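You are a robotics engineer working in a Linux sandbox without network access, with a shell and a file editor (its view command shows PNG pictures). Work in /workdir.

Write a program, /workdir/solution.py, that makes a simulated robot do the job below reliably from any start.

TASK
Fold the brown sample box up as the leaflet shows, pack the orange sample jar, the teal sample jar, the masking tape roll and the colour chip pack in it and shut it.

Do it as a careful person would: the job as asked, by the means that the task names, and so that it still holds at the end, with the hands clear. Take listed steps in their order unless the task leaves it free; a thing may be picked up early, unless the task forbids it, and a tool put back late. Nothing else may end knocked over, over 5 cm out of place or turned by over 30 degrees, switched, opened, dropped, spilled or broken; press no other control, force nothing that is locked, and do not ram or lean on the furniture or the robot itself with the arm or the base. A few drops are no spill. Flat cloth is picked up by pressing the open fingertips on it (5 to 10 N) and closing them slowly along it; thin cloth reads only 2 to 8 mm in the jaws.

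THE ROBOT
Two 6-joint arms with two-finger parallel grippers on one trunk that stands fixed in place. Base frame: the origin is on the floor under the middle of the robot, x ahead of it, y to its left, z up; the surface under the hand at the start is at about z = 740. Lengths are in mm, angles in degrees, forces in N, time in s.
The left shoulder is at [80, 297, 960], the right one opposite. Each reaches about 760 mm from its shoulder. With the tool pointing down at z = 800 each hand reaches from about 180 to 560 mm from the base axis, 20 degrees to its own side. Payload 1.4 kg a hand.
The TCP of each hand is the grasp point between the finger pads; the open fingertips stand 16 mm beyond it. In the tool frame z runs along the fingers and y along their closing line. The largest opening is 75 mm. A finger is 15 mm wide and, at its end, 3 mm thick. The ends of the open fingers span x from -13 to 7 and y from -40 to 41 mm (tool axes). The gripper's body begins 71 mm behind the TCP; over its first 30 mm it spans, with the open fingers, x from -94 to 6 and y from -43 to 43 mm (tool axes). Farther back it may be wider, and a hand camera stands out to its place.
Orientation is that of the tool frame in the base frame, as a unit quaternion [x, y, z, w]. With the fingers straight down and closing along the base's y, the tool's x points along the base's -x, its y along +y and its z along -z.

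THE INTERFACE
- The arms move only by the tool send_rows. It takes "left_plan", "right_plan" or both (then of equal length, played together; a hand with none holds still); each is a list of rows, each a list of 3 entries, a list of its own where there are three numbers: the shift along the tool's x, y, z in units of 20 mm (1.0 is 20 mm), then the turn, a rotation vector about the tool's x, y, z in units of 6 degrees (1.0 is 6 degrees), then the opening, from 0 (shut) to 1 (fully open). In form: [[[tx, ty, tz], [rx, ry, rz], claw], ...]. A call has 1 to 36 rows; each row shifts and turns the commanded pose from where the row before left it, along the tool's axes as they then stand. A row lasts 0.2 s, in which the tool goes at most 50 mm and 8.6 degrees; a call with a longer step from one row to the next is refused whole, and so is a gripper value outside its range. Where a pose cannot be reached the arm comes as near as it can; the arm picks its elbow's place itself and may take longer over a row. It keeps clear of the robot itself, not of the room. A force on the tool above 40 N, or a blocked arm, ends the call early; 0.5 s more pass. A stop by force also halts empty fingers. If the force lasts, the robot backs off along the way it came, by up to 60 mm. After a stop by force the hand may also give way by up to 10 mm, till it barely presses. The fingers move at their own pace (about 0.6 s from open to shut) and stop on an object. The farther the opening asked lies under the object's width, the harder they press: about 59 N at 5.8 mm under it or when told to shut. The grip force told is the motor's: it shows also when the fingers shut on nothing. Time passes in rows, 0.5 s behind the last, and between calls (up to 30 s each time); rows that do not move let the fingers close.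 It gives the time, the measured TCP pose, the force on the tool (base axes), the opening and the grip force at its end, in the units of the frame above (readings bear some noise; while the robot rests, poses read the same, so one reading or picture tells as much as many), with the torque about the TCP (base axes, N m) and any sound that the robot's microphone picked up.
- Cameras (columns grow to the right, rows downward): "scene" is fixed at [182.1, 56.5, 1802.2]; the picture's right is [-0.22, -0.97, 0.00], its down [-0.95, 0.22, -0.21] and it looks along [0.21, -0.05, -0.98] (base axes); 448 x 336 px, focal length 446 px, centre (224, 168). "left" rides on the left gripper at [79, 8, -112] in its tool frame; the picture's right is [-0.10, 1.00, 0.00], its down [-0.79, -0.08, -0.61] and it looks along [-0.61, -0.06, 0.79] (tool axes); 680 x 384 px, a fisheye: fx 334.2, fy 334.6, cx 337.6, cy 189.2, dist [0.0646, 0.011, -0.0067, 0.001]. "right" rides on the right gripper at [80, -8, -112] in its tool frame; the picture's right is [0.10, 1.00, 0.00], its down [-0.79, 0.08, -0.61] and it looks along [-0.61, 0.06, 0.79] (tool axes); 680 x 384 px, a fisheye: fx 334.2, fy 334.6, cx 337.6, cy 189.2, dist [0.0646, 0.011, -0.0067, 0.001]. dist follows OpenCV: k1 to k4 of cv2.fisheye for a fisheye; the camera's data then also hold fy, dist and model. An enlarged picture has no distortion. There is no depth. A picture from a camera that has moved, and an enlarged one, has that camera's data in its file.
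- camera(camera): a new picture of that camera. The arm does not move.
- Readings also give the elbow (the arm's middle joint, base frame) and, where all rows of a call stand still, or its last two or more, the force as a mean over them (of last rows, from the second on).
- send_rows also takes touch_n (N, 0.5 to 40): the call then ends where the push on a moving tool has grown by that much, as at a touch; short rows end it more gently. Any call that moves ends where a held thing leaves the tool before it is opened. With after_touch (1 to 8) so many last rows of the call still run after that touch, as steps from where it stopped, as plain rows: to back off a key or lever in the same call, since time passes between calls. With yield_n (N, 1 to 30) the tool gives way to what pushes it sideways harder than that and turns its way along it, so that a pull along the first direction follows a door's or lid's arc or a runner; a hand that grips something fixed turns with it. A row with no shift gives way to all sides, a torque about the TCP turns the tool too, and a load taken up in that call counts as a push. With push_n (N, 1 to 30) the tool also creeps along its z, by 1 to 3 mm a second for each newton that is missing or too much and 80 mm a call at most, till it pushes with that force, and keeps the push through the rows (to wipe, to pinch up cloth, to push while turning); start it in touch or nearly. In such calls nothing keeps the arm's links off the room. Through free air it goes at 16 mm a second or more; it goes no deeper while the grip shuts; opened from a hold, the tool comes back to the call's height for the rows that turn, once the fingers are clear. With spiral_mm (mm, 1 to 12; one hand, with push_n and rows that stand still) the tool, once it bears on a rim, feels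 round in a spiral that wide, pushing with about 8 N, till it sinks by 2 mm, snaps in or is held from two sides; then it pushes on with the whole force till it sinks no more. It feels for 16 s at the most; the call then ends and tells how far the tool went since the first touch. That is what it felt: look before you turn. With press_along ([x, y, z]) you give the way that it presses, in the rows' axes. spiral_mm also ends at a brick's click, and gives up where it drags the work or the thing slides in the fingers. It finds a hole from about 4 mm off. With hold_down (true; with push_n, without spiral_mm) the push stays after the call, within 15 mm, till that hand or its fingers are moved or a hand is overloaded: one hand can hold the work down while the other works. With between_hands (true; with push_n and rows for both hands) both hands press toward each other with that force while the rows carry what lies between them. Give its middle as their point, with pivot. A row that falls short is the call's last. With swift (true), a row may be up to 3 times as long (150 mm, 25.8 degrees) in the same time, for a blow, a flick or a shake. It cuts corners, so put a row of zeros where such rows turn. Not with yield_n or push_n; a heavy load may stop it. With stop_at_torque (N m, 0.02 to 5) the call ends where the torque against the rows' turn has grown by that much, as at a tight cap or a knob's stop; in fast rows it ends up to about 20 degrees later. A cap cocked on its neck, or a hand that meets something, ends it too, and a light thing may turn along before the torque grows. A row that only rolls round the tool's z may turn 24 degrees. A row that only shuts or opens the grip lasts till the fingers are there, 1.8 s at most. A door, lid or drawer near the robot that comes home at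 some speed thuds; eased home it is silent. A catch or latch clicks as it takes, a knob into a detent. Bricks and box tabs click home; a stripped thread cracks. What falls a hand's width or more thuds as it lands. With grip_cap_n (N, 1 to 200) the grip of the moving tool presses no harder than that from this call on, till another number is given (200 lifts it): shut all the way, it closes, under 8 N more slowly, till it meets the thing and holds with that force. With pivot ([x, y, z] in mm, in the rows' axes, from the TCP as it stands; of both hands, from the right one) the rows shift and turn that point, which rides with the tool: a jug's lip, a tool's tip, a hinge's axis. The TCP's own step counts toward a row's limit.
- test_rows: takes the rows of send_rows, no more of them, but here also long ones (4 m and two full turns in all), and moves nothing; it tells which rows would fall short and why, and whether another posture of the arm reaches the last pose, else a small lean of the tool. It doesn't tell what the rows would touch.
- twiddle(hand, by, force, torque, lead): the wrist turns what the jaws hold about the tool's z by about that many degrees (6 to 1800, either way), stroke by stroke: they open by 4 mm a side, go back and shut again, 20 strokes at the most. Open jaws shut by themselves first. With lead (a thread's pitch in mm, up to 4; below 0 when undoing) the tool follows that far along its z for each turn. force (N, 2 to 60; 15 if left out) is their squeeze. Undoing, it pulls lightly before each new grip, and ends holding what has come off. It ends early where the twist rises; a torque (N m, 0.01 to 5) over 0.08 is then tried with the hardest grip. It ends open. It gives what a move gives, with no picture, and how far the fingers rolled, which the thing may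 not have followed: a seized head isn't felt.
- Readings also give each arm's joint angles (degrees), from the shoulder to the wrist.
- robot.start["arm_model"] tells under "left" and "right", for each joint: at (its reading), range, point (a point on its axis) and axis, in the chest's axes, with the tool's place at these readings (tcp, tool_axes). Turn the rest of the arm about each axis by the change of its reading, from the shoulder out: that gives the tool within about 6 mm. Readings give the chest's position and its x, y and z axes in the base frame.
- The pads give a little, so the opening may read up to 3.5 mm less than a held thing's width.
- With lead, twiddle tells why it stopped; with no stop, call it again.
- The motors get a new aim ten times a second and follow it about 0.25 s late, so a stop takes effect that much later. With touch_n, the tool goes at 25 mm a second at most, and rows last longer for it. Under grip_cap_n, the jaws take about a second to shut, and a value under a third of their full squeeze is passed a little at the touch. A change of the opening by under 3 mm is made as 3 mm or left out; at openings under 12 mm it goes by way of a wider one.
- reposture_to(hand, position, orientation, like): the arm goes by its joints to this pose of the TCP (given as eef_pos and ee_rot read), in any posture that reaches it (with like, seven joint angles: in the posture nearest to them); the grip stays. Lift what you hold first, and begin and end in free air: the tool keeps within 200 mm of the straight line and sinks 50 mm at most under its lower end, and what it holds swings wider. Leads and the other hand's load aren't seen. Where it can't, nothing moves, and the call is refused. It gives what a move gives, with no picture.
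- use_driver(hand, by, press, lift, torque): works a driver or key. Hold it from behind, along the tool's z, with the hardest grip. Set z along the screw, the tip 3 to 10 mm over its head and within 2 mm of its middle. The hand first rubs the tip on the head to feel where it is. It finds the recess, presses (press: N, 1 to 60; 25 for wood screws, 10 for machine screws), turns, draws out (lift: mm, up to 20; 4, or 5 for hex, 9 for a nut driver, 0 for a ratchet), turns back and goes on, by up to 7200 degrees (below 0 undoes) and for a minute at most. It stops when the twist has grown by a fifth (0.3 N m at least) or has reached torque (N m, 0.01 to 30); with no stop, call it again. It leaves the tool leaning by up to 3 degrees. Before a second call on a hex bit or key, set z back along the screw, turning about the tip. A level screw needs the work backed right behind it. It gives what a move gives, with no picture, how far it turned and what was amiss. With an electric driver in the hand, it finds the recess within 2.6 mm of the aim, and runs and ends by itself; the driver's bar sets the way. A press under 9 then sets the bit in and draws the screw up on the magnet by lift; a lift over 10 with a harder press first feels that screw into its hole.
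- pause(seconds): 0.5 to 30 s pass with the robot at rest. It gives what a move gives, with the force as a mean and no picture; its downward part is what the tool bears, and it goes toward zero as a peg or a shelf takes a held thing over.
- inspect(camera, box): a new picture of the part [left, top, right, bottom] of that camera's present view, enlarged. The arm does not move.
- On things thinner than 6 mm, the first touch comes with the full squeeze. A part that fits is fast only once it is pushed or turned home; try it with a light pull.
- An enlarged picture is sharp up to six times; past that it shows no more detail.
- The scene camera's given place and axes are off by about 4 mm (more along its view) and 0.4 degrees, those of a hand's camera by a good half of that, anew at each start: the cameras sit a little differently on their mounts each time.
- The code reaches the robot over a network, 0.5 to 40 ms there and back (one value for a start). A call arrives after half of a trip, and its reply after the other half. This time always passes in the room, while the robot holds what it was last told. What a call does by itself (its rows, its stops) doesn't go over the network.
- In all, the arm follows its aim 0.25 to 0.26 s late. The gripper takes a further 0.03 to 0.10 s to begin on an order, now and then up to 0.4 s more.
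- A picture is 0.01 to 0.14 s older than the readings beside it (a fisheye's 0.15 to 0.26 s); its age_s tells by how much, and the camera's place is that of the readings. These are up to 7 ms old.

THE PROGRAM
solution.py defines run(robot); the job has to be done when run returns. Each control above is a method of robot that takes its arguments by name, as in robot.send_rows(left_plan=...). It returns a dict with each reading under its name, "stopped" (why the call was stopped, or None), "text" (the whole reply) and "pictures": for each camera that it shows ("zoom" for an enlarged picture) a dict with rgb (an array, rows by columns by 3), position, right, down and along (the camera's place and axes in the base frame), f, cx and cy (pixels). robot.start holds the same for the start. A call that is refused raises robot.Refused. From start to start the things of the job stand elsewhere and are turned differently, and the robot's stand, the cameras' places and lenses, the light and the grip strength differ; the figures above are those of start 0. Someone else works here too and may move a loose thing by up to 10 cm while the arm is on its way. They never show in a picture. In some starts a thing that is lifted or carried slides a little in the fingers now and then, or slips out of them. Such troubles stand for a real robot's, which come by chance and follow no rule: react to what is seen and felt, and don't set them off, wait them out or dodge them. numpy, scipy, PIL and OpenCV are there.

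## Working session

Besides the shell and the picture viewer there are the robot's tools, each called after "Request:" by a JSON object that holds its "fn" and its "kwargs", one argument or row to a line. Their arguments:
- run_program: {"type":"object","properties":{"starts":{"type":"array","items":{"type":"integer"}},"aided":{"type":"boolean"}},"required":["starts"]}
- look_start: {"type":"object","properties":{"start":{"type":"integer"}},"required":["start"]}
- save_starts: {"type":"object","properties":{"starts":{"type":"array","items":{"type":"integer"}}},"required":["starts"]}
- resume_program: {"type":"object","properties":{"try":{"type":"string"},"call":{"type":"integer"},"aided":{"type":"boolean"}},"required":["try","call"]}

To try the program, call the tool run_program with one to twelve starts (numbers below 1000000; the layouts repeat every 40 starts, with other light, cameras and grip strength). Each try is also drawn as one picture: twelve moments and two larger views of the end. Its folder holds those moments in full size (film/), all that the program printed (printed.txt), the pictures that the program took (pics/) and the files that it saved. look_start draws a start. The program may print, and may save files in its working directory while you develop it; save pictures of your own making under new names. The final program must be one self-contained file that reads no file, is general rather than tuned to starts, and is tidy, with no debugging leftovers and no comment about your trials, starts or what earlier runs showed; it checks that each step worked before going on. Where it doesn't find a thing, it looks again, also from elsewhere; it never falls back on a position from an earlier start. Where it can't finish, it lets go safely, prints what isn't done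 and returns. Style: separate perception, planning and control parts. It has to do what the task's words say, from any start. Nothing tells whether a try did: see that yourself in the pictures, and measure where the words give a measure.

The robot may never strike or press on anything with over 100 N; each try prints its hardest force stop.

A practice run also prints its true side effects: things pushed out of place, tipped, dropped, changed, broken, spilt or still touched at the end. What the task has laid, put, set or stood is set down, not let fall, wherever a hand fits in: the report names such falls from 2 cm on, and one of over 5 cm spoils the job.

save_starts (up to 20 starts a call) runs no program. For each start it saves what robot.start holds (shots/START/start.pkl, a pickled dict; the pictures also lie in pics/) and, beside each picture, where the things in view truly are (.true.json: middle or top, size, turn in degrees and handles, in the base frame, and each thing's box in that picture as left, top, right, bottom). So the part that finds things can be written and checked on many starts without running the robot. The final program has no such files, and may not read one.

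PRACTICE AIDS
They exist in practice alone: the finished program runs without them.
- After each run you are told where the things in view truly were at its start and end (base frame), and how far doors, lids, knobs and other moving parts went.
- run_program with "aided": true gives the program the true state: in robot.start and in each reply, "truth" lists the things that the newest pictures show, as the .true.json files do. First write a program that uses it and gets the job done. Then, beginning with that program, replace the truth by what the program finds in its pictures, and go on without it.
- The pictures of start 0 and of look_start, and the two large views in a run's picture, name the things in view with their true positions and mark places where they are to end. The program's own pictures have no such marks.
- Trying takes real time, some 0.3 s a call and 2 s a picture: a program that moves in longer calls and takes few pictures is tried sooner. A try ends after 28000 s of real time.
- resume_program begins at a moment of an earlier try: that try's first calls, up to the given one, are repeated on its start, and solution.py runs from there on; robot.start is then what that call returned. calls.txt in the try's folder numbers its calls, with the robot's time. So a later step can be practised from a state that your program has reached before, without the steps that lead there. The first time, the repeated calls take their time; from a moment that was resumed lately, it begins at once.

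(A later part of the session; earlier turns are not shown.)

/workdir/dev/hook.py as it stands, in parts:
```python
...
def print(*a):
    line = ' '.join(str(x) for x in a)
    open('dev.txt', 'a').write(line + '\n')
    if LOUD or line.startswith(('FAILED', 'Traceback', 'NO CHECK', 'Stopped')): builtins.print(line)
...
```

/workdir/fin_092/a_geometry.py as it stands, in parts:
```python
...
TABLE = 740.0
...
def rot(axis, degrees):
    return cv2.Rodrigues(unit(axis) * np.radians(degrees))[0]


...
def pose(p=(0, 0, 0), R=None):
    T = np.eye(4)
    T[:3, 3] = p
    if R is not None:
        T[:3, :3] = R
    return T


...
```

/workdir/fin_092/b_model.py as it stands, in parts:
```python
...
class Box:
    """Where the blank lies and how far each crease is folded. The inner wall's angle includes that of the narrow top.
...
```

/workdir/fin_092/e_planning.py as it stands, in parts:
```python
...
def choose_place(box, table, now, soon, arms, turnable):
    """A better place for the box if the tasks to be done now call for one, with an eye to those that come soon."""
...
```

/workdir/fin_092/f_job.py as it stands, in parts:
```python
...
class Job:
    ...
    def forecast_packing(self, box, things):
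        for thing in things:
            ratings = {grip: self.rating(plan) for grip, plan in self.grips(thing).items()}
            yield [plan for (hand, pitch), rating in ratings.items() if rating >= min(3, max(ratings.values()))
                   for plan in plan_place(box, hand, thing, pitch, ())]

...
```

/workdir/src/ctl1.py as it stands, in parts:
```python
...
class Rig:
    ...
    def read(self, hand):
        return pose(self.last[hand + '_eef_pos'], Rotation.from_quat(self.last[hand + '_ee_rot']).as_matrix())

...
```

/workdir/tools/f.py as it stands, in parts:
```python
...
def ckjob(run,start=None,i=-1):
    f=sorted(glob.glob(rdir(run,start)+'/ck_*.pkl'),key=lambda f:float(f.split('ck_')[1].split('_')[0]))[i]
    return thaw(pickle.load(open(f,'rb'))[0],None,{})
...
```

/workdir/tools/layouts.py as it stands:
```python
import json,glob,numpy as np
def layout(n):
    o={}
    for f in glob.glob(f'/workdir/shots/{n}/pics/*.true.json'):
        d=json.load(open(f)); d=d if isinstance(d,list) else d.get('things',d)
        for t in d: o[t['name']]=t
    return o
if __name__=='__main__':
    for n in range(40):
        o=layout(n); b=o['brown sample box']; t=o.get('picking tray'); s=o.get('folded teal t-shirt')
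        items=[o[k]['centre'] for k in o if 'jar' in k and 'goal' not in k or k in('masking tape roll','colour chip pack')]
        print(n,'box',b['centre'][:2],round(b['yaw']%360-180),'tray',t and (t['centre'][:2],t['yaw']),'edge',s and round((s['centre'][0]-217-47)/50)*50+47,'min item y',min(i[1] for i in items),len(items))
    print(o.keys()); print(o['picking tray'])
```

```bash
cd /workdir && cat fin/d_control.py fin/b_model.py; cat dev/hook.py; cat m.sh; cat tools/d.sh
```

```text
# ---------------------------------------------------------------- control

STIFFNESS = np.array([80, 80, 80, 20, 10, 10.0])
FRICTION = np.array([0.18, 1.1, 0.6, 0.55, 0.6, 0.6])
STRAIGHT = 17.0
EMPTY = 12.0


class Stopped(Failure):
    """An arm met something that it should not have."""


class Dropped(Failure):
    """A thing slipped out of the fingers."""


def give(hand, q, wrench):
    """By how many degrees the joints yield when the tool exerts a wrench."""
    return np.degrees(joint_torques(hand, q, wrench) / STIFFNESS)


class Step:
    """A true tool pose, a jaw opening and the wrench that the tool is to exert there."""

    def __init__(self, T, jaws=None, force=(0, 0, 0), at=None, moment=(0, 0, 0), dwell=0):
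        lever = np.zeros(3) if at is None else at - T[:3, 3]
        self.T, self.jaws, self.dwell = T, jaws, dwell
        self.presses = at if force[2] < -5 else None
        self.wrench = np.r_[force, np.cross(lever, force) + moment]


class Move:
    """Steps made in one go. Then, in this order, the arm may settle, work its jaws and wait.

    A gauged move compares the force felt with the one meant, and makes up for the arm's give till it stops pressing.
    A jerky move is one in which pressing fingertips slide; if that trips the force limit, it is made once more.
    """

    def __init__(self, *steps, stride=25, turn=5, lead=1.0, settle=0, jaws=None, grip=200, wait=0, gauged=False, jerky=False):
        self.steps = [step if isinstance(step, Step) else Step(step) for step in steps]
        self.stride, self.turn, self.lead, self.gauged, self.jerky = stride, turn, lead, gauged, jerky
        self.settle, self.jaws, self.grip, self.wait = settle, jaws, grip, wait


class Arm:
    """Turns true tool poses into rows for one soft arm: its aim leads the goal by the joints' give and friction."""

    def __init__(self, hand, start):
        self.hand = hand
        self.update(start)
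        self.calibration = Calibration(hand, inv(self.read) @ View(start['pictures'][hand]).T)
        self.view = self.calibration.correct(start['pictures'][hand], OPEN)
        self.jaws, self.adrift, self.load = min(self.width, OPEN), False, None
        self.resync()

    def update(self, reply):
        get = lambda key: reply[f'{self.hand}_{key}']
        self.read = pose(get('eef_pos'), Rotation.from_quat(get('ee_rot')).as_matrix())
        self.width, self.grip = get('width'), get('finger_force')
        self.force, self.posture = np.array(get('ft_force')), list(get('joint angles'))

    def resync(self):
        self.aim, self.goal, self.trim, self.gain = self.read, Step(self.at), np.zeros(6), 1.0

    @property
    def at(self):
        return chain(self.hand, joints(self.hand, self.read) + self.calibration.offset)

    def room(self, T):
        return room(self.hand, T, self.calibration.offset)

    def command(self, q, wrench):
        q = q - self.calibration.offset + self.trim + give(self.hand, q, self.gain * wrench)
        q[1:4] += max(STRAIGHT - q[2], 0) * np.array([-0.5, 1, -0.5])
        return chain(self.hand, np.clip(q, *LIMITS.T))

    def aims(self, move):
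        aims, last = [], joints(self.hand, self.goal.T)
        for step in move.steps:
            self.jaws = self.jaws if step.jaws is None else float(np.clip(step.jaws, 0, OPEN))
            far, angle = gap(self.goal.T, step.T)
            push = np.linalg.norm(step.wrench[:3] - self.goal.wrench[:3])
            count = int(np.ceil(max(far / move.stride, angle / move.turn, push / 5, 0.1)))
            shares = np.arange(1, count + 1) / count
            if move.settle and step is move.steps[-1] and far > 12:
                shares = np.r_[shares * (far - 9), far - 6, far - 3, far] / far
            for s in shares:
                q = joints(self.hand, blend(self.goal.T, step.T, s))
                self.trim = np.clip(self.trim + 3 * (q - last), -move.lead * FRICTION, move.lead * FRICTION)
                aims.append((self.command(q, (1 - s) * self.goal.wrench + s * step.wrench), self.jaws))
                last = q
            aims += aims[-1:] * step.dwell
            self.goal, self.gain = step, self.gain if step.wrench.any() else 1.0
        return aims

    def correction(self):
        """Aims that overcome the friction which keeps the joints short of the goal."""
        q = joints(self.hand, self.goal.T)
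        error = q - joints(self.hand, self.at)
        held = joints(self.hand, self.aim) - joints(self.hand, self.read)
        way = np.sign(error)
        self.trim = np.where(abs(error) > 0.08, way * np.maximum(0.85 * FRICTION, way * held), 0.5 * held)
        return [(self.command(q, self.goal.wrench), self.jaws)] * 2

    def rows(self, aims):
        """Up to a call's worth of rows, each with its aim and the number of aims reached by then."""
        rows, last = [], self.aim
        for index, (T, jaws) in enumerate(aims):
            far, angle = gap(last, T)
            count, first = int(np.ceil(max(far / 48, angle / 8.3, 0.1))), last
            for s in np.arange(1, count + 1) / count:
                aim = blend(first, T, s)
                D, last = inv(last) @ aim, aim
                row = [(D[:3, 3] / 20).tolist(), (rotvec(D[:3, :3]) / 6).tolist(), jaws / OPEN]
                rows.append((row, aim, index + int(s == 1)))
        return rows[:36]


class Rig:
    """Both arms, the cameras and the microphone."""

    def __init__(self, robot):
        self.robot, self.clicks = robot, 0
        self.arms = {hand: Arm(hand, robot.start) for hand in SIDE}
        self.scene = View(robot.start['pictures']['scene'])

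    def call(self, control, **arguments):
        try:
            reply = getattr(self.robot, control)(**arguments)
        except self.robot.Refused as refusal:
            for arm in self.arms.values():
                arm.goal = Step(arm.at)
            raise Stopped(f'{control} was refused: {refusal}')
        if 'left_eef_pos' in reply:
            for arm in self.arms.values():
                arm.update(reply)
        self.clicks += sum(line.count('click') for line in reply['text'].split('\n') if line.startswith('heard'))
        return reply

    def send(self, arm, aims, **options):
        """Plays aims. A stop takes both arms' aims back to where they are; a change in the grip is no reason to end."""
        other = next(other for other in self.arms.values() if other is not arm)
        while aims:
            rows, targets, done = zip(*arm.rows(aims))
            reply = self.call('send_rows', **{arm.hand + '_plan': list(rows)}, **options)
            stopped = reply['stopped'] or ('would meet' in reply['text'] and 'it would have met the robot') or ''
            arm.adrift |= bool(stopped) or 'out of reach' in reply['text']
            eased_grip = 'held thing left' in stopped
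            if arm.load and eased_grip:
                self.call('pause', seconds=2)
            dropped = arm.load and (arm.width < EMPTY or arm.grip < 2)
            if dropped or stopped and not eased_grip:
                arm.resync()
            else:
                arm.aim = arm.read if stopped else targets[-1]
            if reply['stopped']:
                self.restore(other, keep=eased_grip or f'({other.hand} hand)' not in reply['text'])
            if dropped:
                thing, arm.load = arm.load, None
                raise Dropped(f'the {thing.name} slipped out of the fingers')
            if stopped and not eased_grip:
                raise Stopped(f'the {arm.hand} arm was stopped: {stopped}')
            row = re.search(r'stopped in row (\d+)', reply['text'])
            aims = aims[min(done[int(row[1]) - 1 if row else -1], len(aims) - 1) if stopped else done[-1]:]

    def restore(self, arm, keep):
        """After the other arm's stop, an arm that was holding the box presses again."""
        pressing, arm.aim, arm.adrift = arm.aim, arm.read, True
        if keep and arm.goal.wrench.any():
            self.send(arm, [(blend(arm.read, pressing, 0.5), arm.jaws), (pressing, arm.jaws)])
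        else:
            arm.resync()

    def make(self, arm, move):
        self.send(arm, arm.aims(move))
        for _ in range(3 if move.settle else 0):
            if gap(arm.at, arm.goal.T)[0] > move.settle:
                self.send(arm, arm.correction())
        if move.gauged:
            meant = arm.goal.wrench[:3]
            arm.gain = np.clip(arm.gain * (meant @ meant) / max(-arm.force @ meant, 1), 0.9, 1.5)
        if move.jaws is not None:
            arm.jaws, arm.load = float(move.jaws), None
            self.send(arm, [(arm.aim, arm.jaws)], grip_cap_n=move.grip)
        if move.wait:
            self.call('pause', seconds=move.wait)

    def perform(self, hand, *moves):
        for move in moves:
            try:
                self.make(self.arms[hand], move)
            except Stopped:
                if not move.jerky:
                    raise
                self.make(self.arms[hand], move)

    def anchor(self, hand):
        """In free air: gives the arm a known aim again after it fell short of one."""
        arm = self.arms[hand]
        if arm.adrift:
            T = arm.read
            self.call('reposture_to', hand=hand, position=T[:3, 3].tolist(), like=arm.posture,
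                      orientation=Rotation.from_matrix(T[:3, :3]).as_quat().tolist())
            arm.resync()
            arm.aim, arm.adrift = T, False

    def look(self, camera):
        """A view taken once the arms have come to rest, without what they hide."""
        self.call('pause', seconds=0.9)
        picture, own = self.call('camera', camera=camera)['pictures'][camera], self.arms.get(camera)
        view = own.calibration.correct(picture, own.width) if own else View(picture, self.scene.cast)
        for arm in self.arms.values():
            if arm.load:
                view.hide(apply(arm.at, [[0, 0, 8]]), 0.65 * arm.load.length)
            if arm is not own:
                elbow, wrist = linkage(arm.hand, joints(arm.hand, arm.at))[1][2:4]
                view.hide(hand_points(arm.at, arm.width), 11)
                view.hide(np.linspace(elbow, wrist, 10), 40)
        return view


# ---------------------------------------------------------------- model of the box
# The blank's frame: u across it, v toward the front wall, z = 0 in the middle of the card.
# Parts on the side of negative u, toward the robot, are called near.

CARD = 3.0


def mirrored(half):
    return half + [(-u, v) for u, v in half[::-1]]


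def build_panels():
    """name -> (parent, point on the crease, crease axis, outline)."""
    panels = {
        'base': (None, None, None, mirrored([(91.5, -86.6), (91.5, 86.6)])),
        'front': ('base', (0, 86.6), X, mirrored([(91.5, 86.6), (93.3, 93), (93.3, 139.6)])),
        'top': ('front', (0, 139.6), X, mirrored([(89.3, 139.6), (89.0, 146.4)])),
        'inner': ('top', (0, 146.4), X, mirrored([(89.0, 146.4), (86.2, 198.2)])),
        'back': ('base', (0, -86.6), -X, mirrored([(91.8, -139.3), (91.8, -86.6)])),
        'lid': ('back', (0, -139.3), -X, mirrored([(88, -302.5), (88, -139.3)])),
        'flap': ('lid', (0, -302.5), -X, mirrored([(70.8, -348.2), (82.5, -302.5)])),
    }
    side = [(91.5, -84), (145, -84), (145, 84), (91.5, 84)]
    wing = [(87.1, -296.3), (132.2, -279.3), (132.2, -197), (124, -179.7), (114.8, -164.3), (105.8, -154.5),
            (96.7, -148.3), (87.1, -146.7)]
    ear = [(95.2, 83.3), (143.3, 83.3), (143.3, 123.5), (133.4, 143.6), (95.2, 143.6)]
    for name, s in (('far', 1), ('near', -1)):
        panels[name] = ('base', (91.5 * s, 0), -s * Y, [(s * u, v) for u, v in side][::s])
        panels[name + ' wing'] = ('lid', (87.1 * s, 0), -s * Y, [(s * u, v) for u, v in wing][::s])
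        for end, t in (('front', 1), ('back', -1)):
            panels[f'{name} {end} ear'] = (name, (0, 83.3 * t), t * X, [(s * u, t * v) for u, v in ear][::s * t])
    return panels


def panel_planes(outline):
    """Outward normals and offsets of the planes that bound a panel."""
    corners = np.c_[outline, np.zeros(len(outline))]
    normals = unit(np.cross(np.roll(corners, -1, 0) - corners, Z))
    return np.r_[normals, [Z, -Z]], np.r_[(normals * corners).sum(1), CARD / 2, CARD / 2]


PANELS = build_panels()
HINGES = list(PANELS)[1:]
EARS = ('near front ear', 'far front ear', 'near back ear', 'far back ear')
PLANES = {name: panel_planes(panel[3]) for name, panel in PANELS.items()}


def lineage(name):
    """A panel and all that carry it."""
    return [name] + lineage(PANELS[name][0]) if name else []


def branch(name):
    """A panel and all that it carries."""
    return [other for other in PANELS if name in lineage(other)]


def rest_angle(held):
    """Where a crease springs back to after it was held at an angle."""
    return 0.68 * (held - 16)


def box_pose(x, y, turn):
    return pose([x, y, TABLE + CARD / 2], rot(Z, turn))


class Box:
    """Where the blank lies and how far each crease is folded. The inner wall's angle includes that of the narrow top.

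    `swings` lists other angles that creases may have sprung to unseen; the hands keep clear of those too.
    """

    def __init__(self, B, angles=(), swings=()):
        self.B, self.angles, self.swings = B, {**dict.fromkeys(HINGES, 0.0), **dict(angles)}, swings

    def changed(self, B=None, swings=None, **angles):
        return Box(self.B if B is None else B, {**self.angles, **angles}, self.swings if swings is None else swings)

    @property
    def place(self):
        return self.B[0, 3], self.B[1, 3], bearing(*self.B[:2, 0])

    def at(self, u, v, z=0.0):
        return apply(self.B, [u, v, z])

    def poses(self):
        poses, top = {'base': self.B}, max(0, 0.49 * (self.angles['inner'] - 20))
        angles = {**self.angles, 'top': top, 'inner': self.angles['inner'] - top}
        for name in HINGES:
            parent, point, axis, _ = PANELS[name]
            poses[name] = poses[parent] @ about(np.array([*point, 0.0]), axis, angles[name])
        return poses

    def crease(self, name, along=0.0):
        parent, point, axis, _ = PANELS[name]
        P = self.poses()[parent]
        return apply(P, np.array([*point, 0.0]) + along * np.abs(axis)), P[:3, :3] @ axis

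    def carried(self, name, T, **angles):
        """Where a pose that rides on a panel goes when creases turn to new angles."""
        return self.changed(**angles).poses()[name] @ inv(self.poses()[name]) @ T

    def corners(self):
        return np.concatenate([apply(P, np.c_[PANELS[name][3], np.zeros(len(PANELS[name][3]))])
                               for name, P in self.poses().items()])

    @property
    def opening(self):
        """By how many degrees the lid is raised from lying on the walls."""
        return 180 - self.angles['back'] - self.angles['lid']

    def covers(self, points):
        """Which points lie over the flat blank."""
        return np.array([self.clearance(point[None]) < 0 for point in np.c_[points, np.full(len(points), self.B[2, 3])]], bool)

    def clearance(self, points, skip=()):
        """About how far the nearest of some points is from the card."""
        nearest = min((self.changed(swings=(), **swing).clearance(points, skip) for swing in self.swings), default=np.inf)
        for name, P in self.poses().items():
            if name not in skip:
                normals, offsets = PLANES[name]
                nearest = min(nearest, (apply(inv(P), points) @ normals.T - offsets).max(-1).min())
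        return nearest


class Thing:
    """A thing to be packed: its size, its spot in the box, the paints of its top, and its pose once it has been seen."""

    def __init__(self, name, length, width, height, spot, pattern):
        self.name, self.length, self.width, self.height = name, length, width, height
        self.spot, self.pattern, self.T = spot, pattern, None

    @property
    def round(self):
        return self.length == self.width

    def placed(self, T):
        other = copy.copy(self)
        other.T = T
        return other

    def clearance(self, points):
        a, b, z = np.moveaxis(apply(inv(self.T), points), -1, 0)
        aside = np.hypot(a, b) - self.width / 2 if self.round else np.maximum(abs(a) - self.length / 2, abs(b) - self.width / 2)
        return np.maximum(aside, z - self.height).min()

    def lies_in(self, box):
        """Whether it lies in the box, out of the way of the wings and the tuck flap."""
        T = inv(box.B) @ self.T
        half = self.width / 2 if self.round else abs(T[:2, :2]) @ [self.length / 2, self.width / 2]
        return bool(np.all(T[:2, 3] - half > [-84, -82]) and np.all(T[:2, 3] + half < [84, 68]))


def things_to_pack():
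    """A pattern lists paints with their weights and the rings (radii) or bars (middle, length, width) that they fill."""
    orange = [('orange', 1, (-1, 18.5)), ('orange', -1, (21, 27)), ('teal', -0.6, (21, 27))]
    teal = [('teal', 1, (-1, 18.5)), ('teal', -1, (21, 27)), ('teal', -0.6, (27, 35))]
    roll = [('cream', 1, (15, 25)), ('cream', -0.6, (-1, 11)), ('cream', -0.4, (29, 34))]
    bars = [part for paint, middle in (('teal', -23), ('yellow', -13), ('pink', -3))
            for part in ((paint, 0.36, (middle, 7, 25)), (paint, -0.6, (17, 28, 34)), (paint, -0.3, (-32, 4, 34)))]
    return [Thing('orange sample jar', 39, 39, 30, (10, -44), orange),
            Thing('teal sample jar', 39, 39, 30, (-48, -44), teal),
            Thing('masking tape roll', 53, 53, 19, (40, 26), roll),
            Thing('colour chip pack', 64, 36, 18, (-38, 24), bars)]


# ======================= DEV HOOK (not part of the final program)
import pickle, glob, os, time, traceback
np.set_printoptions(precision=1, suppress=True, linewidth=220)
import builtins
def print(*a):
    line = ' '.join(str(x) for x in a)
    open('dev.txt', 'a').write(line + '\n')
    if LOUD or line.startswith(('FAILED', 'Traceback', 'NO CHECK', 'Stopped')): builtins.print(line)
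LOUD = False
TRUTH = {}; CALLS = [0]; LOG = []; NOW = [0.0]; CUR = {}; FITS = []
_NAMES = {'right side': 'near', 'left side': 'far', 'front wall': 'front', 'wall top': 'top', 'inner wall': 'inner', 'back wall': 'back', 'lid': 'lid', 'tuck flap': 'flap'}
def myname(n): return _NAMES.get(n) or n.replace('right', 'near').replace('left', 'far').replace('lid wing', 'wing').replace('lid ', '')
def short(n): return ''.join(w[0] for w in n.split()) if ' ' in n else n
def true_angles(fresh=False):
    a = {myname(n): t['now'] for n, t in TRUTH.items() if 'now' in t and (not fresh or t['call'] == CALLS[0])}
    if 'inner' in a: a['TOP'] = a.pop('top', 0); a['inner'] += a['TOP']
    return a
def peek(label=''):
    job = CUR['job']; r = job.rig.call('camera', camera='scene')
    print(CALLS[0], 'peek', label, ' '.join('%s %.0f' % (short(n), a) for n, a in true_angles().items() if abs(a) > 2.5 and 'back ear' not in n), np.array(Box(true_box()).place).round())
def true_box():
    b = TRUTH['brown sample box']; return box_pose(*b['centre'][:2], b['yaw'] - 180)
_call = Rig.call
def call(self, control, **a):
    CALLS[0] += 1
    r = _call(self, control, **a)
    NOW[0] = r.get('t', NOW[0])
    for t in r.get('truth', []):
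        o = TRUTH.get(t['name'])
        if o and 'shirt' not in t['name'] and 'box' not in t['name'] and control == 'camera' and np.linalg.norm(np.subtract(o['centre'], t['centre'])) > 2.5: print('   **', CALLS[0], t['name'], o['centre'], t['centre'], t.get('tilt'))
    for t in r.get('truth', []): TRUTH[t['name'].replace('brown sample box ', '')] = dict(t, call=CALLS[0])
    if control in ('send_rows', 'reposture_to', 'pause'):
        for line in r['text'].split('\n'):
            if not line.startswith(('t:', 'left_', 'right_', 'chest', 'left joints', 'right joints', 'stops so far', 'force')) and line.strip():
                print('   !!', CALLS[0], line[:170].replace('; the commanded pose is now the measured one', ''))
    LOG.append(dict(n=CALLS[0], control=control, t=NOW[0], text=r['text'], arms={h: dict(at=x.at, goal=x.goal.T, wrench=x.goal.wrench, width=x.width, aim=x.aim, read=x.read, force=r.get(h + '_ft_force')) for h, x in self.arms.items()}))
    return r
Rig.call = call
def freeze(o):
    if isinstance(o, dict): return {k: freeze(v) for k, v in o.items()}
    if isinstance(o, list): return [freeze(v) for v in o]
    if type(o).__name__ in globals() and hasattr(o, '__dict__') and not isinstance(o, type):
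        return ('@', type(o).__name__, id(o), {k: freeze(v) for k, v in o.__dict__.items() if k != 'robot'})
    return o
def thaw(o, robot, seen):
    if isinstance(o, dict): return {k: thaw(v, robot, seen) for k, v in o.items()}
    if isinstance(o, list): return [thaw(v, robot, seen) for v in o]
    if isinstance(o, tuple) and len(o) == 4 and isinstance(o[0], str) and o[0] == '@':
        if o[2] not in seen:
            c = globals()[o[1]]; x = seen[o[2]] = c.__new__(c); x.__dict__.update(thaw(o[3], robot, seen))
            if o[1] == 'Rig': x.robot = robot
        return seen[o[2]]
    return o
def checkpoint(job, index):
    print('== CK', CALLS[0], 't %.0f' % NOW[0], 'next', job.steps()[index][0].__name__ if index < len(job.steps()) else 'end', 'real %.0f' % (time.time() - T0))
    pickle.dump((freeze(job), TRUTH, CALLS[0], index), open('ck_%.1f_%d.pkl' % (NOW[0], CALLS[0]), 'wb'))
_look = Rig.look
def look(self, hand):
    v = _look(self, hand); CUR['view'] = v; CUR['n'] = CALLS[0]
    return v
Rig.look = look
def remember(kind, args, fit=None):
    v = CUR['view']
    FITS.append(dict(kind=kind, n=CUR['n'], view=freeze(v) if not FITS or FITS[-1]['n'] != CUR['n'] else None, args=freeze(list(args)), fit=freeze(fit), truth=(true_box(), true_angles()) if 'brown sample box' in TRUTH else None))
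def errs(box):
    if 'brown sample box' not in TRUTH: return np.array(box.place)
    return np.array(box.place) - Box(true_box()).place
_locate = Sight.locate
def locate(self, box, loose, ranges, earlier=(), held=False):
    fit = _locate(self, box, loose, ranges, earlier, held); tr = true_angles(); remember('locate', (box, list(loose), dict(ranges)), fit)
    print(CALLS[0], ' see' + '+' * len(earlier), '%.2f' % fit.share(), '' if fit.firm else 'WEAK', np.array(fit.box.place).round(), 'err', errs(fit.box).round(),
          ' '.join('%s %.0f/%.0f' % (short(n), fit.box.angles[n], tr.get(n, np.nan)) + '?' * int(fit.spread(n) > 3 or fit.share(n) < 0.5) for n in loose))
    return fit
Sight.locate = locate
_flat = Sight.locate_flat
def flat(self, box, wide):
    fit = _flat(self, box, wide); remember('flat', (box, wide), fit)
    E = inv(box.B) @ fit.box.B
    if fit.share() < 0.7 or VERBOSE: print(CALLS[0], ' flat' + 'W' * wide, '%.2f' % fit.share(), 'miss', E[:3, 3], rotvec(E[:3, :3]), 'sd', np.sqrt(np.diag(fit.covariance))[:6])
    return fit
Sight.locate_flat = flat
_align = Sight.align
def align(self, box):
    fit = _align(self, box)
    remember('align', (box,), fit); E = inv(box.B) @ fit.box.B
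    CUR['align'] = 'al %.2f/%d %s' % (fit.share(), len(fit.found), np.r_[E[:3, 3], rotvec(E[:3, :3])[2]])
    if fit.share() <= 0.55: print(CALLS[0], CUR['align'])
    return fit
Sight.align = align
_cal = Job.calibrate
def cal(self, hand, *a):
    r = _cal(self, hand, *a); c = self.arms[hand].calibration
    print(CALLS[0], 'cal', hand, len(c.samples), c.numbers, 'cast', (100 * c.cast).round(), 'err', errs(self.box)); return r
Job.calibrate = cal
_act = Job.act
def act(self, planner, *a, **k):
    n = CALLS[0]; r = _act(self, planner, *a, **k); p = CUR['plan']
    print('%d-%d' % (n, CALLS[0]), planner.__name__[5:], *[np.array(Box(x).place).round() if isinstance(x, np.ndarray) and x.shape == (4, 4) else x for x in a if not hasattr(x, '__dict__') and not isinstance(x, list)], 'room %.0f cost %.0f' % (p.room(self.arms[p.hand].calibration.offset), p.cost + 2 * p.shortfall), CUR.get('align'), '' if r else 'STOPPED')
    return r
Job.act = act
_notice = Job.notice
_seek = seek_thing
def seek_thing(view, thing, box, middle, reach):
    m, T = _seek(view, thing, box, middle, reach); t = TRUTH.get(thing.name)
    remember('thing', (thing, box, middle, reach), (m, T))
    print(CALLS[0], ' thing', thing.name[:6], '%.2f' % m, T[:2, 3].round(), t and T[:2, 3] - t['centre'][:2], t and t.get('tilt'), 'uv', apply(inv(box.B), T[:3, 3])[:2].round())
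    return m, T
_carry_out = Job.carry_out
def carry_out(self, plan):
    r = _carry_out(self, plan)
    if plan.things or plan.later and len(plan.later) == 2: print(CALLS[0], ' did', plan.hand, 'rating %.0f' % self.rating(plan), 'tilt %.0f' % np.degrees(np.arccos(-plan.poses[0][2, 2])), 'w', self.arms[plan.hand].width)
    return r
Job.carry_out = carry_out
Box.flap_tip = lambda self: apply(inv(self.B) @ self.poses()['flap'], [0, PANELS['flap'][3][0][1], 0])
_watch = Job.watch_wedge
def watch(self):
    r = _watch(self); t = Box(true_box(), {k: x for k, x in true_angles().items() if k in HINGES}) if 'brown sample box' in TRUTH else self.box
    print('     flap', self.box.flap_tip()[1:], 'true', t.flap_tip()[1:], 'L', r, 'back %.0f' % t.angles['back'])
    return r
Job.watch_wedge = watch
_fail = Failure.__init__
def fail(self, text):
    _fail(self, text)
    if type(self) is not Stopped: print(CALLS[0], 'RAISED', text)
Failure.__init__ = fail
_stand = Job.stand
def stand(self, forecast, name, *a):
    n = CALLS[0]; _stand(self, forecast, name, *a)
    if CALLS[0] > n and 'index' in CUR: self.rig.call('pause', seconds=0.5); checkpoint(self, CUR['index'])
Job.stand = stand
_best = Job.best
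def best(self, plans):
    CUR['plan'] = _best(self, plans); return CUR['plan']
Job.best = best
_table = Table.__init__
def table(self, views):
    pickle.dump(freeze(views), open('table.pkl', 'wb'))
    _table(self, views); t = TRUTH.get('picking tray')
    print('table edge', self.edge, 'right', self.right, 'tray', self.tray.mean(0), np.linalg.norm(self.tray[1:3] - self.tray[:2], axis=1), t and t['centre'])
Table.__init__ = table
VERBOSE = PROFILE = False; STOP = None; T0 = time.time(); EXTRA = None
def run(robot):
    first = 0
    if robot.start['t'] > 1:
        files = [f for f in glob.glob('/workdir/runs/*/ck_%.1f_*.pkl' % robot.start['t'])]
        for f in sorted(files, key=os.path.getmtime)[::-1]:
            o, t, n, first = pickle.load(open(f, 'rb')); job = thaw(o, robot, {})
            if np.linalg.norm(job.arms['right'].read[:3, 3] - robot.start['right_eef_pos']) + np.linalg.norm(job.arms['left'].read[:3, 3] - robot.start['left_eef_pos']) < 3: break
        else: print('NO CHECKPOINT', robot.start['t'], files); return
        TRUTH.update(t); CALLS[0] = n
        for a in job.arms.values(): a.__dict__.setdefault('gain', 1.0)
        job.box.__dict__.setdefault('swings', ())
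        if hasattr(job, 'scene'):
            job.rig.scene = job.__dict__.pop('scene'); job.rig.scene.cast = np.subtract(job.rig.scene.brown, BROWN)
            for a in job.arms.values(): a.calibration.casts = [np.subtract(b, BROWN) for b in a.calibration.browns]; a.view.cast = a.calibration.cast; a.grip = 0
    else:
        job = Job(robot)
        for t in robot.start.get('truth', []): TRUTH[t['name'].replace('brown sample box ', '')] = dict(t, call=0)
    CUR['job'] = job
    if PROFILE:
        import cProfile; prof = cProfile.Profile(time.process_time); prof.enable()
    try:
        if EXTRA: return EXTRA(job)
        for index, (step, name) in list(enumerate(job.steps()))[first:]:
            if step.__name__ == STOP: break
            CUR['index'] = index
            job.attempt(step); job.rig.call('pause', seconds=0.5); checkpoint(job, index + 1)
    except Failure as e: print('FAILED in', step.__name__ if not EXTRA else 'extra', e)
    except Exception: print(traceback.format_exc()[-1200:])
    finally:
        try:
            if not EXTRA and STOP is None: job.let_go()
        finally:
            if PROFILE: prof.disable(); prof.dump_stats('prof.out')
            print('cpu %.0f real %.0f' % (time.process_time(), time.time() - T0))
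            pickle.dump(LOG, open('log.pkl', 'wb')); pickle.dump(FITS, open('fits.pkl', 'wb'))
#!/bin/bash
# m.sh [final] | m.sh 'python statements appended after the hook' [files]
cd /workdir
if [ "$1" = final ]; then cat fin/*.py > solution.py; else s="$1"; shift; (cat fin/*.py dev/hook.py "$@"; echo "$s") > solution.py; fi
python3 -m py_compile solution.py
#!/bin/bash
# d.sh run start [from-call] : compact dev log
awk -v a=${3:-0} '{n=$1; if($1=="!!"||$1=="**")n=$2; if($1=="==")n=$3; sub(/-.*/,"",n); if(n+0>=a || n !~ /^[0-9]/) print}' /workdir/runs/$1_*start$2/dev.txt | sed -e 's/\. / /g; s/\.\]/]/g; s/  */ /g; s/\[ /[/g; s/ (the readings.*//; s/the force on the tool passed its limit/force/; s/the held thing left the tool/heldleft/; s/hand out of reach, approached as far as the arm can/REACH/; s/stopped in row/row/; s/ hand)/)/' | cut -c1-${W:-150}
```

```bash
cd /workdir && cat tools/f.py; ls runs | tail -5; ls runs/092*/ | head -30; ls runs/092*/*50* | head -40; free -m
```

```text
import pickle,sys,glob,json,time
for _f in sorted(glob.glob('/workdir/fin/*.py')): exec(open(_f).read())
np.set_printoptions(precision=1,suppress=True,linewidth=200)
_s=open('/workdir/tools/v.py').read(); exec(_s[_s.index('def load'):])
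_s=open('/workdir/tools/layouts.py').read(); exec(_s[:_s.index('if __name__')])
_h=open('/workdir/dev/hook.py').read(); exec(_h[_h.index('def freeze'):_h.index('def checkpoint')])
def rdir(run,start): return glob.glob(f'/workdir/runs/{run}_*{start}')[0] if start is not None else glob.glob(f'/workdir/runs/{run}_*')[0]
def logs(run,start=None): return {r['n']:r for r in pickle.load(open(rdir(run,start)+'/log.pkl','rb'))}
def fits(run,start=None):
    out=[]; view=None
    for f in pickle.load(open(rdir(run,start)+'/fits.pkl','rb')):
        view=thaw(f['view'],None,{}) or view
        if not hasattr(view,'cast'): view.cast=np.subtract(view.brown or BROWN,BROWN)
        out.append(dict(f,view=view,args=thaw(f['args'],None,{}),fit=thaw(f['fit'],None,{})))
    return out
def ckjob(run,start=None,i=-1):
    f=sorted(glob.glob(rdir(run,start)+'/ck_*.pkl'),key=lambda f:float(f.split('ck_')[1].split('_')[0]))[i]
    return thaw(pickle.load(open(f,'rb'))[0],None,{})
def trace(run,start,a,b,name,hand='right',along=0):
    L=logs(run,start); box=[f for f in fits(run,start) if f['n']<=a][-1]['fit'].box; box=box.changed(box_pose(*box.place))
    cut=Section(box,name,along,1)
    for n in range(a+1,b+1):
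        r=L[n]; x=r['arms'][hand]; o=''
        if x['force'] is None: continue
        for T in (x['at'],x['goal']):
            inner=np.sign(T[:3,1]@cut.n); t=apply(T,[0,inner*x['width']/2,16])-cut.spot(0)
            o+=' a%6.1f z%6.1f k%5.1f roll%6.1f yaw%5.1f |'%(t@cut.n,t[2],t@cut.k,bearing(-T[2,2],-T[:3,2]@cut.n),np.degrees(np.arcsin(T[:3,1]@cut.k)))
        F=np.array(x['force']); g=re.search(hand+r'_finger_force: ([\d.]+)',r['text'])[1]
        print(n,r['control'][:5],o,'w%5.1f g%5s'%(x['width'],g),'F n%4.0f k%4.0f z%4.0f'%(F@cut.n,F@cut.k,F[2]),'STOP'*('stopped in' in r['text']))
092_start21
092_start46
092_start5
092_start50
092_start66
runs/092_start11/:
calls.txt
ck_1006.0_475.pkl
ck_1183.0_554.pkl
ck_1184.0_555.pkl
ck_1247.7_589.pkl
ck_1248.8_590.pkl
ck_1388.0_653.pkl
ck_156.0_70.pkl
ck_2098.6_1004.pkl
ck_2232.1_1065.pkl
ck_240.8_107.pkl
ck_436.0_192.pkl
ck_437.0_193.pkl
ck_468.5_211.pkl
ck_714.6_326.pkl
ck_928.7_436.pkl
dev.txt
film
film.png
fits.pkl
log.pkl
pics
printed.txt
solution.py
table.pkl

runs/092_start13/:
calls.txt
ck_1056.8_506.pkl
runs/092_start13/ck_1056.8_506.pkl
runs/092_start15/ck_500.5_241.pkl
runs/092_start18/ck_1162.0_550.pkl
runs/092_start2/ck_550.7_236.pkl
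runs/092_start46/ck_1059.1_502.pkl
runs/092_start46/ck_504.3_231.pkl
runs/092_start46/ck_505.3_232.pkl
runs/092_start5/ck_1500.2_728.pkl
runs/092_start66/ck_508.5_240.pkl
runs/092_start66/ck_509.5_241.pkl
               total        used        free      shared  buff/cache   available
Mem:            3984         352        2834          13        1037        3632
Swap:              0           0           0
```

```bash
cd /workdir && ls -la runs/092_start50/ | head -30; W=150 tools/d.sh 092 50 700 | grep -v heldleft | tail -30; tail -5 runs/092_start50/calls.txt; for s in 66 46 2 5 11 13 16 19 15 18 21; do grep '^cpu' runs/092_start$s/dev.txt; done
```

```text
total 100700
drwxr-xr-x   4 agent agent     4096 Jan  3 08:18 .
drwxr-xr-x 135 agent agent     4096 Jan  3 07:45 ..
-rw-r--r--   1 agent agent    16895 Jan  1  1970 calls.txt
-rw-r--r--   1 agent agent  6946329 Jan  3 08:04 ck_1047.3_511.pkl
-rw-r--r--   1 agent agent  6946764 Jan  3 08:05 ck_1148.3_561.pkl
-rw-r--r--   1 agent agent  6946826 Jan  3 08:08 ck_1312.2_642.pkl
-rw-r--r--   1 agent agent  6946826 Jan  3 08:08 ck_1313.2_643.pkl
-rw-r--r--   1 agent agent  6946849 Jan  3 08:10 ck_1378.3_680.pkl
-rw-r--r--   1 agent agent  6946849 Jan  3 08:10 ck_1379.4_681.pkl
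-rw-r--r--   1 agent agent  6946804 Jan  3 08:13 ck_1534.3_754.pkl
-rw-r--r--   1 agent agent  6946274 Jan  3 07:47 ck_154.5_77.pkl
-rw-r--r--   1 agent agent  6946359 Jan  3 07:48 ck_233.1_114.pkl
-rw-r--r--   1 agent agent  6946398 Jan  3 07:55 ck_606.2_292.pkl
-rw-r--r--   1 agent agent  6946398 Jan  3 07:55 ck_607.2_293.pkl
-rw-r--r--   1 agent agent  6946416 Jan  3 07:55 ck_640.8_314.pkl
-rw-r--r--   1 agent agent  6946481 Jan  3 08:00 ck_827.4_395.pkl
-rw-r--r--   1 agent agent     9202 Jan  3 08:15 dev.txt
drwxr-xr-x   2 agent agent     4096 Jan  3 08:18 film
-rw-r--r--   1 agent agent  1363074 Jan  1  1970 film.png
drwxr-xr-x   2 agent agent    12288 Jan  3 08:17 pics
-rw-r--r--   1 agent agent        0 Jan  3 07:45 printed.txt
-rw-r--r--   1 agent agent   118442 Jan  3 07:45 solution.py
-rw-r--r--   1 agent agent 11250464 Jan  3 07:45 table.pkl
table edge 290.0 right -690.0 tray [533.4 48.5] [209.3 189.9] [535.0, 49.0, 747.0]
715 al 0.25/87 [4.8 -5.3 3.4 2.2]
712-715 push_lid room 14 cost 2 al 0.25/87 [4.8 -5.3 3.4 2.2] STOPPED
722 see 0.96 [422 -188 -7] err [-5 -3 -1] back 23/23 lid -0/-1 flap 58/60
726 see 0.95 [421 -187 -6] err [-6 -2 -0] 
726-735 hold room 13 cost 0 al 0.92/311 [0.3 1.7 -1.9 -0.2] 
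738 see 0.93 [423 -187 -7] err [-4 -4 -1] lid -2/-1 flap 58/60 back 24/23
738-746 push_lid room 14 cost 2 al 0.80/86 [-1.9 2.9 1.4 -0.4] 
753 see 0.96 [423 -186 -7] err [-5 -4 -1] back 39/40 lid 0/-0 flap 58/58
== CK 754 t 1534 next pack real 1705
758 thing orange 0.99 [482 93] [-8.8 1.3] 0 uv [26 284]
758 thing teal s 1.00 [475 18] [-8.3 1.3] 0 uv [28 209]
758 thing maskin 0.65 [571 81] [-10.3 0.3] 0 uv [116 283]
758 thing colour 0.96 [563 8] [-9.8 2.8] 0 uv [117 209]
762 thing orange 0.97 [497 94] [6.4 1.5] 0 uv [42 286]
768 did right rating 8 tilt 26 w 38.6
778 did right rating 8 tilt 26 w 50.7
769-778 place right 26 room 50 cost 4 al 0.95/135 [-2.3 2 0.6 0.4] 
780 thing orange 0.99 [430 -228] [-4.9 -2.1] 0 uv [14 -43]
784 thing teal s 0.77 [488 28] [-2.6 0.5] 0 uv [44 218]
790 did right rating 9 tilt 10 w 38.6
801 did right rating 5 tilt 10 w 50.3
791-801 place right -10 room 28 cost 7 al 0.87/173 [0.8 -1.6 0.3 -0.6] 
803 thing teal s 0.79 [366 -225] [-7 -5.5] 0 uv [-50 -46]
799 1637.3 s send_rows
800 1638.3 s send_rows
801 1640.2 s send_rows
802 1641.6 s pause
803 1641.7 s camera
cpu 118 real 2035
cpu 135 real 2203
cpu 162 real 2284
cpu 161 real 2201
cpu 188 real 2603
cpu 124 real 2107
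cpu 153 real 2528
cpu 150 real 2089
cpu 196 real 2461
cpu 156 real 2391
cpu 251 real 4058
```

```bash
cd /workdir && cat > tmp/mem50.py <<'E'
exec(open('/workdir/tools/f.py').read())
import resource
job=ckjob('092','start50')
for t,p in zip(job.things,[(430,-228),(366,-225),(571,81),(563,8)]):
    t.T=pose([*p,TABLE+3],rot(Z,0))
t0=time.process_time()
B=choose_place(job.box,job.table,job.forecast_packing(job.box,job.things[2:]),[],job.arms,True)
print(B, time.process_time()-t0, resource.getrusage(0).ru_maxrss/1e3)
E
(ulimit -v 3000000; python3 tmp/mem50.py); cat fin/a_geometry.py
```

```text
None 3.4568355779999997 191.156
"""Folds a mailer box from its flat blank, packs four things from a tray into it and shuts it.

Lengths are in mm, angles in degrees, forces in N. The parts of this file: geometry, the model of
the box, perception, control of the arms, planning of hand poses, and the job itself.
"""
import contextlib
import copy
import functools
import itertools
import re

import cv2
import numpy as np
from scipy import ndimage
from scipy.optimize import least_squares
from scipy.spatial.transform import Rotation


class Failure(Exception):
    """A step of the job could not be done."""


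# ---------------------------------------------------------------- geometry

X, Y, Z = np.eye(3)
TABLE = 740.0
PLATFORM = 152.0
OPEN = 75.0
TIP = 16.0
SIDE = {'left': 1, 'right': -1}
LIMITS = np.array([[-148, 173], [-88, 118], [2, 175], [-88, 88], [2, 178], [-118, 118]], float)


def unit(v):
    v = np.asarray(v, float)
    return v / np.maximum(np.linalg.norm(v, axis=-1, keepdims=True), 1e-9)


def sin(degrees):
    return np.sin(np.radians(degrees))


def cos(degrees):
    return np.cos(np.radians(degrees))


def bearing(x, y):
    return np.degrees(np.arctan2(y, x))


def rot(axis, degrees):
    return cv2.Rodrigues(unit(axis) * np.radians(degrees))[0]


def rotvec(R):
    return np.degrees(Rotation.from_matrix(R).as_rotvec())


def pose(p=(0, 0, 0), R=None):
    T = np.eye(4)
    T[:3, 3] = p
    if R is not None:
        T[:3, :3] = R
    return T


def nudge(x):
    """Pose from three shifts and a rotation vector."""
    return pose(x[:3], cv2.Rodrigues(np.radians(np.array(x[3:6], float)))[0])


def inv(T):
    return pose(-T[:3, :3].T @ T[:3, 3], T[:3, :3].T)


def apply(T, points):
    return np.asarray(points, float) @ T[:3, :3].T + T[:3, 3]


def moved(points, shifts):
    """The same points under each of several poses."""
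    return points @ shifts[:, :3, :3].swapaxes(1, 2) + shifts[:, None, :3, 3]


def about(point, axis, degrees):
    R = rot(axis, degrees)
    return pose(point - R @ point, R)


def axes(z, x):
    """Tool orientation whose fingers point along z and whose camera side faces x."""
    z = unit(z)
    x = unit(np.asarray(x, float) - np.dot(x, z) * z)
    return np.column_stack([x, np.cross(z, x), z])


DOWN = axes(-Z, -X)


def tip_pose(tip, R, y=0.0):
    """Tool pose that puts a fingertip, y along the closing line from the middle, at a point."""
    return pose(np.asarray(tip, float) - R @ np.array([0, y, TIP]), R)


def blend(A, B, s):
    R = A[:3, :3] @ cv2.Rodrigues(np.radians(s * rotvec(A[:3, :3].T @ B[:3, :3])))[0]
    return pose((1 - s) * A[:3, 3] + s * B[:3, 3], R)


def gap(A, B):
    return np.linalg.norm(A[:3, 3] - B[:3, 3]), np.linalg.norm(rotvec(A[:3, :3].T @ B[:3, :3]))


def solve_arm(hand, T):
    """Elbow-up joint angles for tool poses, and the length by which the arm could still stretch."""
    s = SIDE[hand]
    x, y, z, p = (np.moveaxis(T[..., :3, column], -1, 0) for column in range(4))
    w = p - 166.3 * z - 44 * x
    ahead, aside, up = w[0] - 60, w[1] - 300 * s, w[2] - 960
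    yaw = np.arctan2(aside, ahead)
    radial = lambda v: np.cos(yaw) * v[0] + np.sin(yaw) * v[1]
    pitch = np.arctan2(radial(z), z[2]) % (2 * np.pi)
    swing = np.arccos(np.clip(s * (np.sin(yaw) * z[0] - np.cos(yaw) * z[1]), -1, 1))
    square = lambda v: np.cos(pitch) * radial(v) - np.sin(pitch) * v[2]
    roll = s * np.arctan2(square(y), square(x))
    r, h = np.hypot(ahead, aside) - 20 - 74 * np.sin(pitch), up - 74 * np.cos(pitch)
    a, b, crank = 264.0, np.hypot(60, 245), np.arctan2(60, 245)
    d = np.hypot(r, h)
    bend = np.arccos(np.clip((d * d - a * a - b * b) / (2 * a * b), -1, 1))
    shoulder = np.arctan2(r, h) - np.arctan2(b * np.sin(bend), a + b * np.cos(bend))
    elbow = bend + crank
    return np.degrees(np.stack([-s * yaw, shoulder, elbow, pitch - shoulder - elbow, swing, roll], -1)), a + b - d


def joints(hand, T):
    return solve_arm(hand, T)[0]


def linkage(hand, q):
    """Tool pose for six joint angles, with a point on each joint's axis and that axis."""
    s = SIDE[hand]
    rest = np.array([[60, 300 * s, 960], [80, 300 * s, 960], [80, 300 * s, 1224], [20, 300 * s, 1469],
                     [20, 300 * s, 1543], [20, 300 * s, 1543]], float)
    T, points, directions = np.eye(4), [], []
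    for point, axis, angle in zip(rest, (-s * Z, Y, Y, Y, -s * X, Y), q):
        points.append(apply(T, point))
        directions.append(T[:3, :3] @ axis)
        T = T @ about(point, axis, angle)
    return T @ pose([64, 133.7 * s, 1543], axes(-s * Y, X)), np.array(points), np.array(directions)


def chain(hand, q):
    return linkage(hand, q)[0]


def joint_torques(hand, q, wrench):
    """Torques (N m) with which the tool exerts a force (N) and a moment about the TCP (N mm)."""
    T, points, directions = linkage(hand, q)
    return ((np.cross(T[:3, 3] - points, wrench[:3]) + wrench[3:]) * directions).sum(1) / 1000


BALLS = np.array([[-15, 0, -13, 1], [87, 0, -121, 1], [-41, 0, -68, 1], [-44, 0, -166, 1.0]])
RADII = np.array([53, 27, 79, 36])


def body_clearance(T):
    """Distance of the hand, as balls round its fingers, camera, body and wrist, from the platform and the arms' columns."""
    x, y, z = np.moveaxis(T[..., :3, :] @ BALLS.T, -2, 0)
    platform = np.hypot(np.maximum(x - PLATFORM, 0), np.maximum(z - 847, 0)) - RADII
    column = np.hypot(x - 84, abs(y) - 300) - RADII - 25
    return np.minimum(platform[..., :3].min(-1), column[..., 1::2].min(-1))


def room(hand, T, offset=0):
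    """How far tool poses lie inside what the arm can do; negative where it cannot take them."""
    q, stretch = solve_arm(hand, T)
    free = np.minimum(q - offset - LIMITS[:, 0], LIMITS[:, 1] - q + offset).min(-1)
    return np.minimum(np.minimum(stretch, free), (body_clearance(T) - 8) / 2)


def hand_shape():
    """Points on one finger, with y from its pad, and on the hand's body and camera."""
    finger = [(x, y, TIP - s) for s in range(8, 81, 8) for y in (0, min(3 + 0.3 * s, 24))
              for x in np.linspace(np.interp(s, (0, 20, 40, 54, 64, 70), (-6, -23, -40, -58, -78, -98)), 7, 3 + s // 10)]
    block = lambda *spans: list(itertools.product(*(np.linspace(a, b, int((b - a) / 18) + 2) for a, b in spans)))
    body = block((-96, 6), (-43, 43), (-88, -66)) + block((-73, -15), (-29, 29), (-200, -100))
    return np.array(finger), np.array(body + block((72, 100), (-20, 20), (-138, -107)))


FINGER, BODY = hand_shape()


def hand_points(T, width):
    finger = FINGER + [0, width / 2, 0]
    return apply(T, np.r_[finger, finger * [1, -1, 1], BODY])
```

```bash
cd /workdir && cat > tmp/mem50.py <<'E'
exec(open('/workdir/tools/f.py').read())
import resource
job=ckjob('092','start50')
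for yaw in (0,30,60,90,120,150):
    for t,p in zip(job.things,[(430,-228),(366,-225),(571,81),(563,8)]):
        t.T=pose([*p,TABLE+3],rot(Z,yaw))
    t0=time.process_time()
    B=choose_place(job.box,job.table,job.forecast_packing(job.box,job.things[2:]),[],job.arms,True)
    print(yaw,None if B is None else Box(B).place, time.process_time()-t0, resource.getrusage(0).ru_maxrss/1e3)
E
(ulimit -v 3000000; python3 tmp/mem50.py); ls -la runs/092_start*/fits.pkl; ls -la --time-style=full-iso runs/092_start*/dev.txt
```

```text
0 None 3.5281606830000003 191.132
30 None 2.8738763 191.132
60 None 2.3011395509999995 191.132
90 None 2.3048484830000007 191.132
120 None 2.843633146 191.132
150 None 2.826966695000001 191.132
-rw-r--r-- 1 agent agent 275077128 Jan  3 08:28 runs/092_start11/fits.pkl
-rw-r--r-- 1 agent agent 224795542 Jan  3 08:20 runs/092_start13/fits.pkl
-rw-r--r-- 1 agent agent 247632035 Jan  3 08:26 runs/092_start15/fits.pkl
-rw-r--r-- 1 agent agent 265969615 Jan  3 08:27 runs/092_start16/fits.pkl
-rw-r--r-- 1 agent agent 251282654 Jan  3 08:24 runs/092_start18/fits.pkl
-rw-r--r-- 1 agent agent 221946322 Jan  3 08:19 runs/092_start19/fits.pkl
-rw-r--r-- 1 agent agent 245791228 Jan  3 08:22 runs/092_start2/fits.pkl
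-rw-r--r-- 1 agent agent 390849359 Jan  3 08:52 runs/092_start21/fits.pkl
-rw-r--r-- 1 agent agent 232149642 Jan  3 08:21 runs/092_start46/fits.pkl
-rw-r--r-- 1 agent agent 240289538 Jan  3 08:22 runs/092_start5/fits.pkl
-rw-r--r-- 1 agent agent 235818082 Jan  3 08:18 runs/092_start66/fits.pkl
-rw-r--r-- 1 agent agent 15159 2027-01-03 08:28:46.041991400 +0000 runs/092_start11/dev.txt
-rw-r--r-- 1 agent agent 11183 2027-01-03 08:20:12.853969754 +0000 runs/092_start13/dev.txt
-rw-r--r-- 1 agent agent 12749 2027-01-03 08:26:25.105985455 +0000 runs/092_start15/dev.txt
-rw-r--r-- 1 agent agent 12929 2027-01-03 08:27:32.073988280 +0000 runs/092_start16/dev.txt
-rw-r--r-- 1 agent agent 11878 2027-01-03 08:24:55.849981691 +0000 runs/092_start18/dev.txt
-rw-r--r-- 1 agent agent  9800 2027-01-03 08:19:38.673968313 +0000 runs/092_start19/dev.txt
-rw-r--r-- 1 agent agent 10524 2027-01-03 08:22:53.166431409 +0000 runs/092_start2/dev.txt
-rw-r--r-- 1 agent agent 16590 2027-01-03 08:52:26.891678366 +0000 runs/092_start21/dev.txt
-rw-r--r-- 1 agent agent  9831 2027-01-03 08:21:46.581973708 +0000 runs/092_start46/dev.txt
-rw-r--r-- 1 agent agent 10850 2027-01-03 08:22:01.313974329 +0000 runs/092_start5/dev.txt
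-rw-r--r-- 1 agent agent  9202 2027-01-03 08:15:36.357958092 +0000 runs/092_start50/dev.txt
-rw-r--r-- 1 agent agent 11209 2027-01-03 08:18:44.957966047 +0000 runs/092_start66/dev.txt
```

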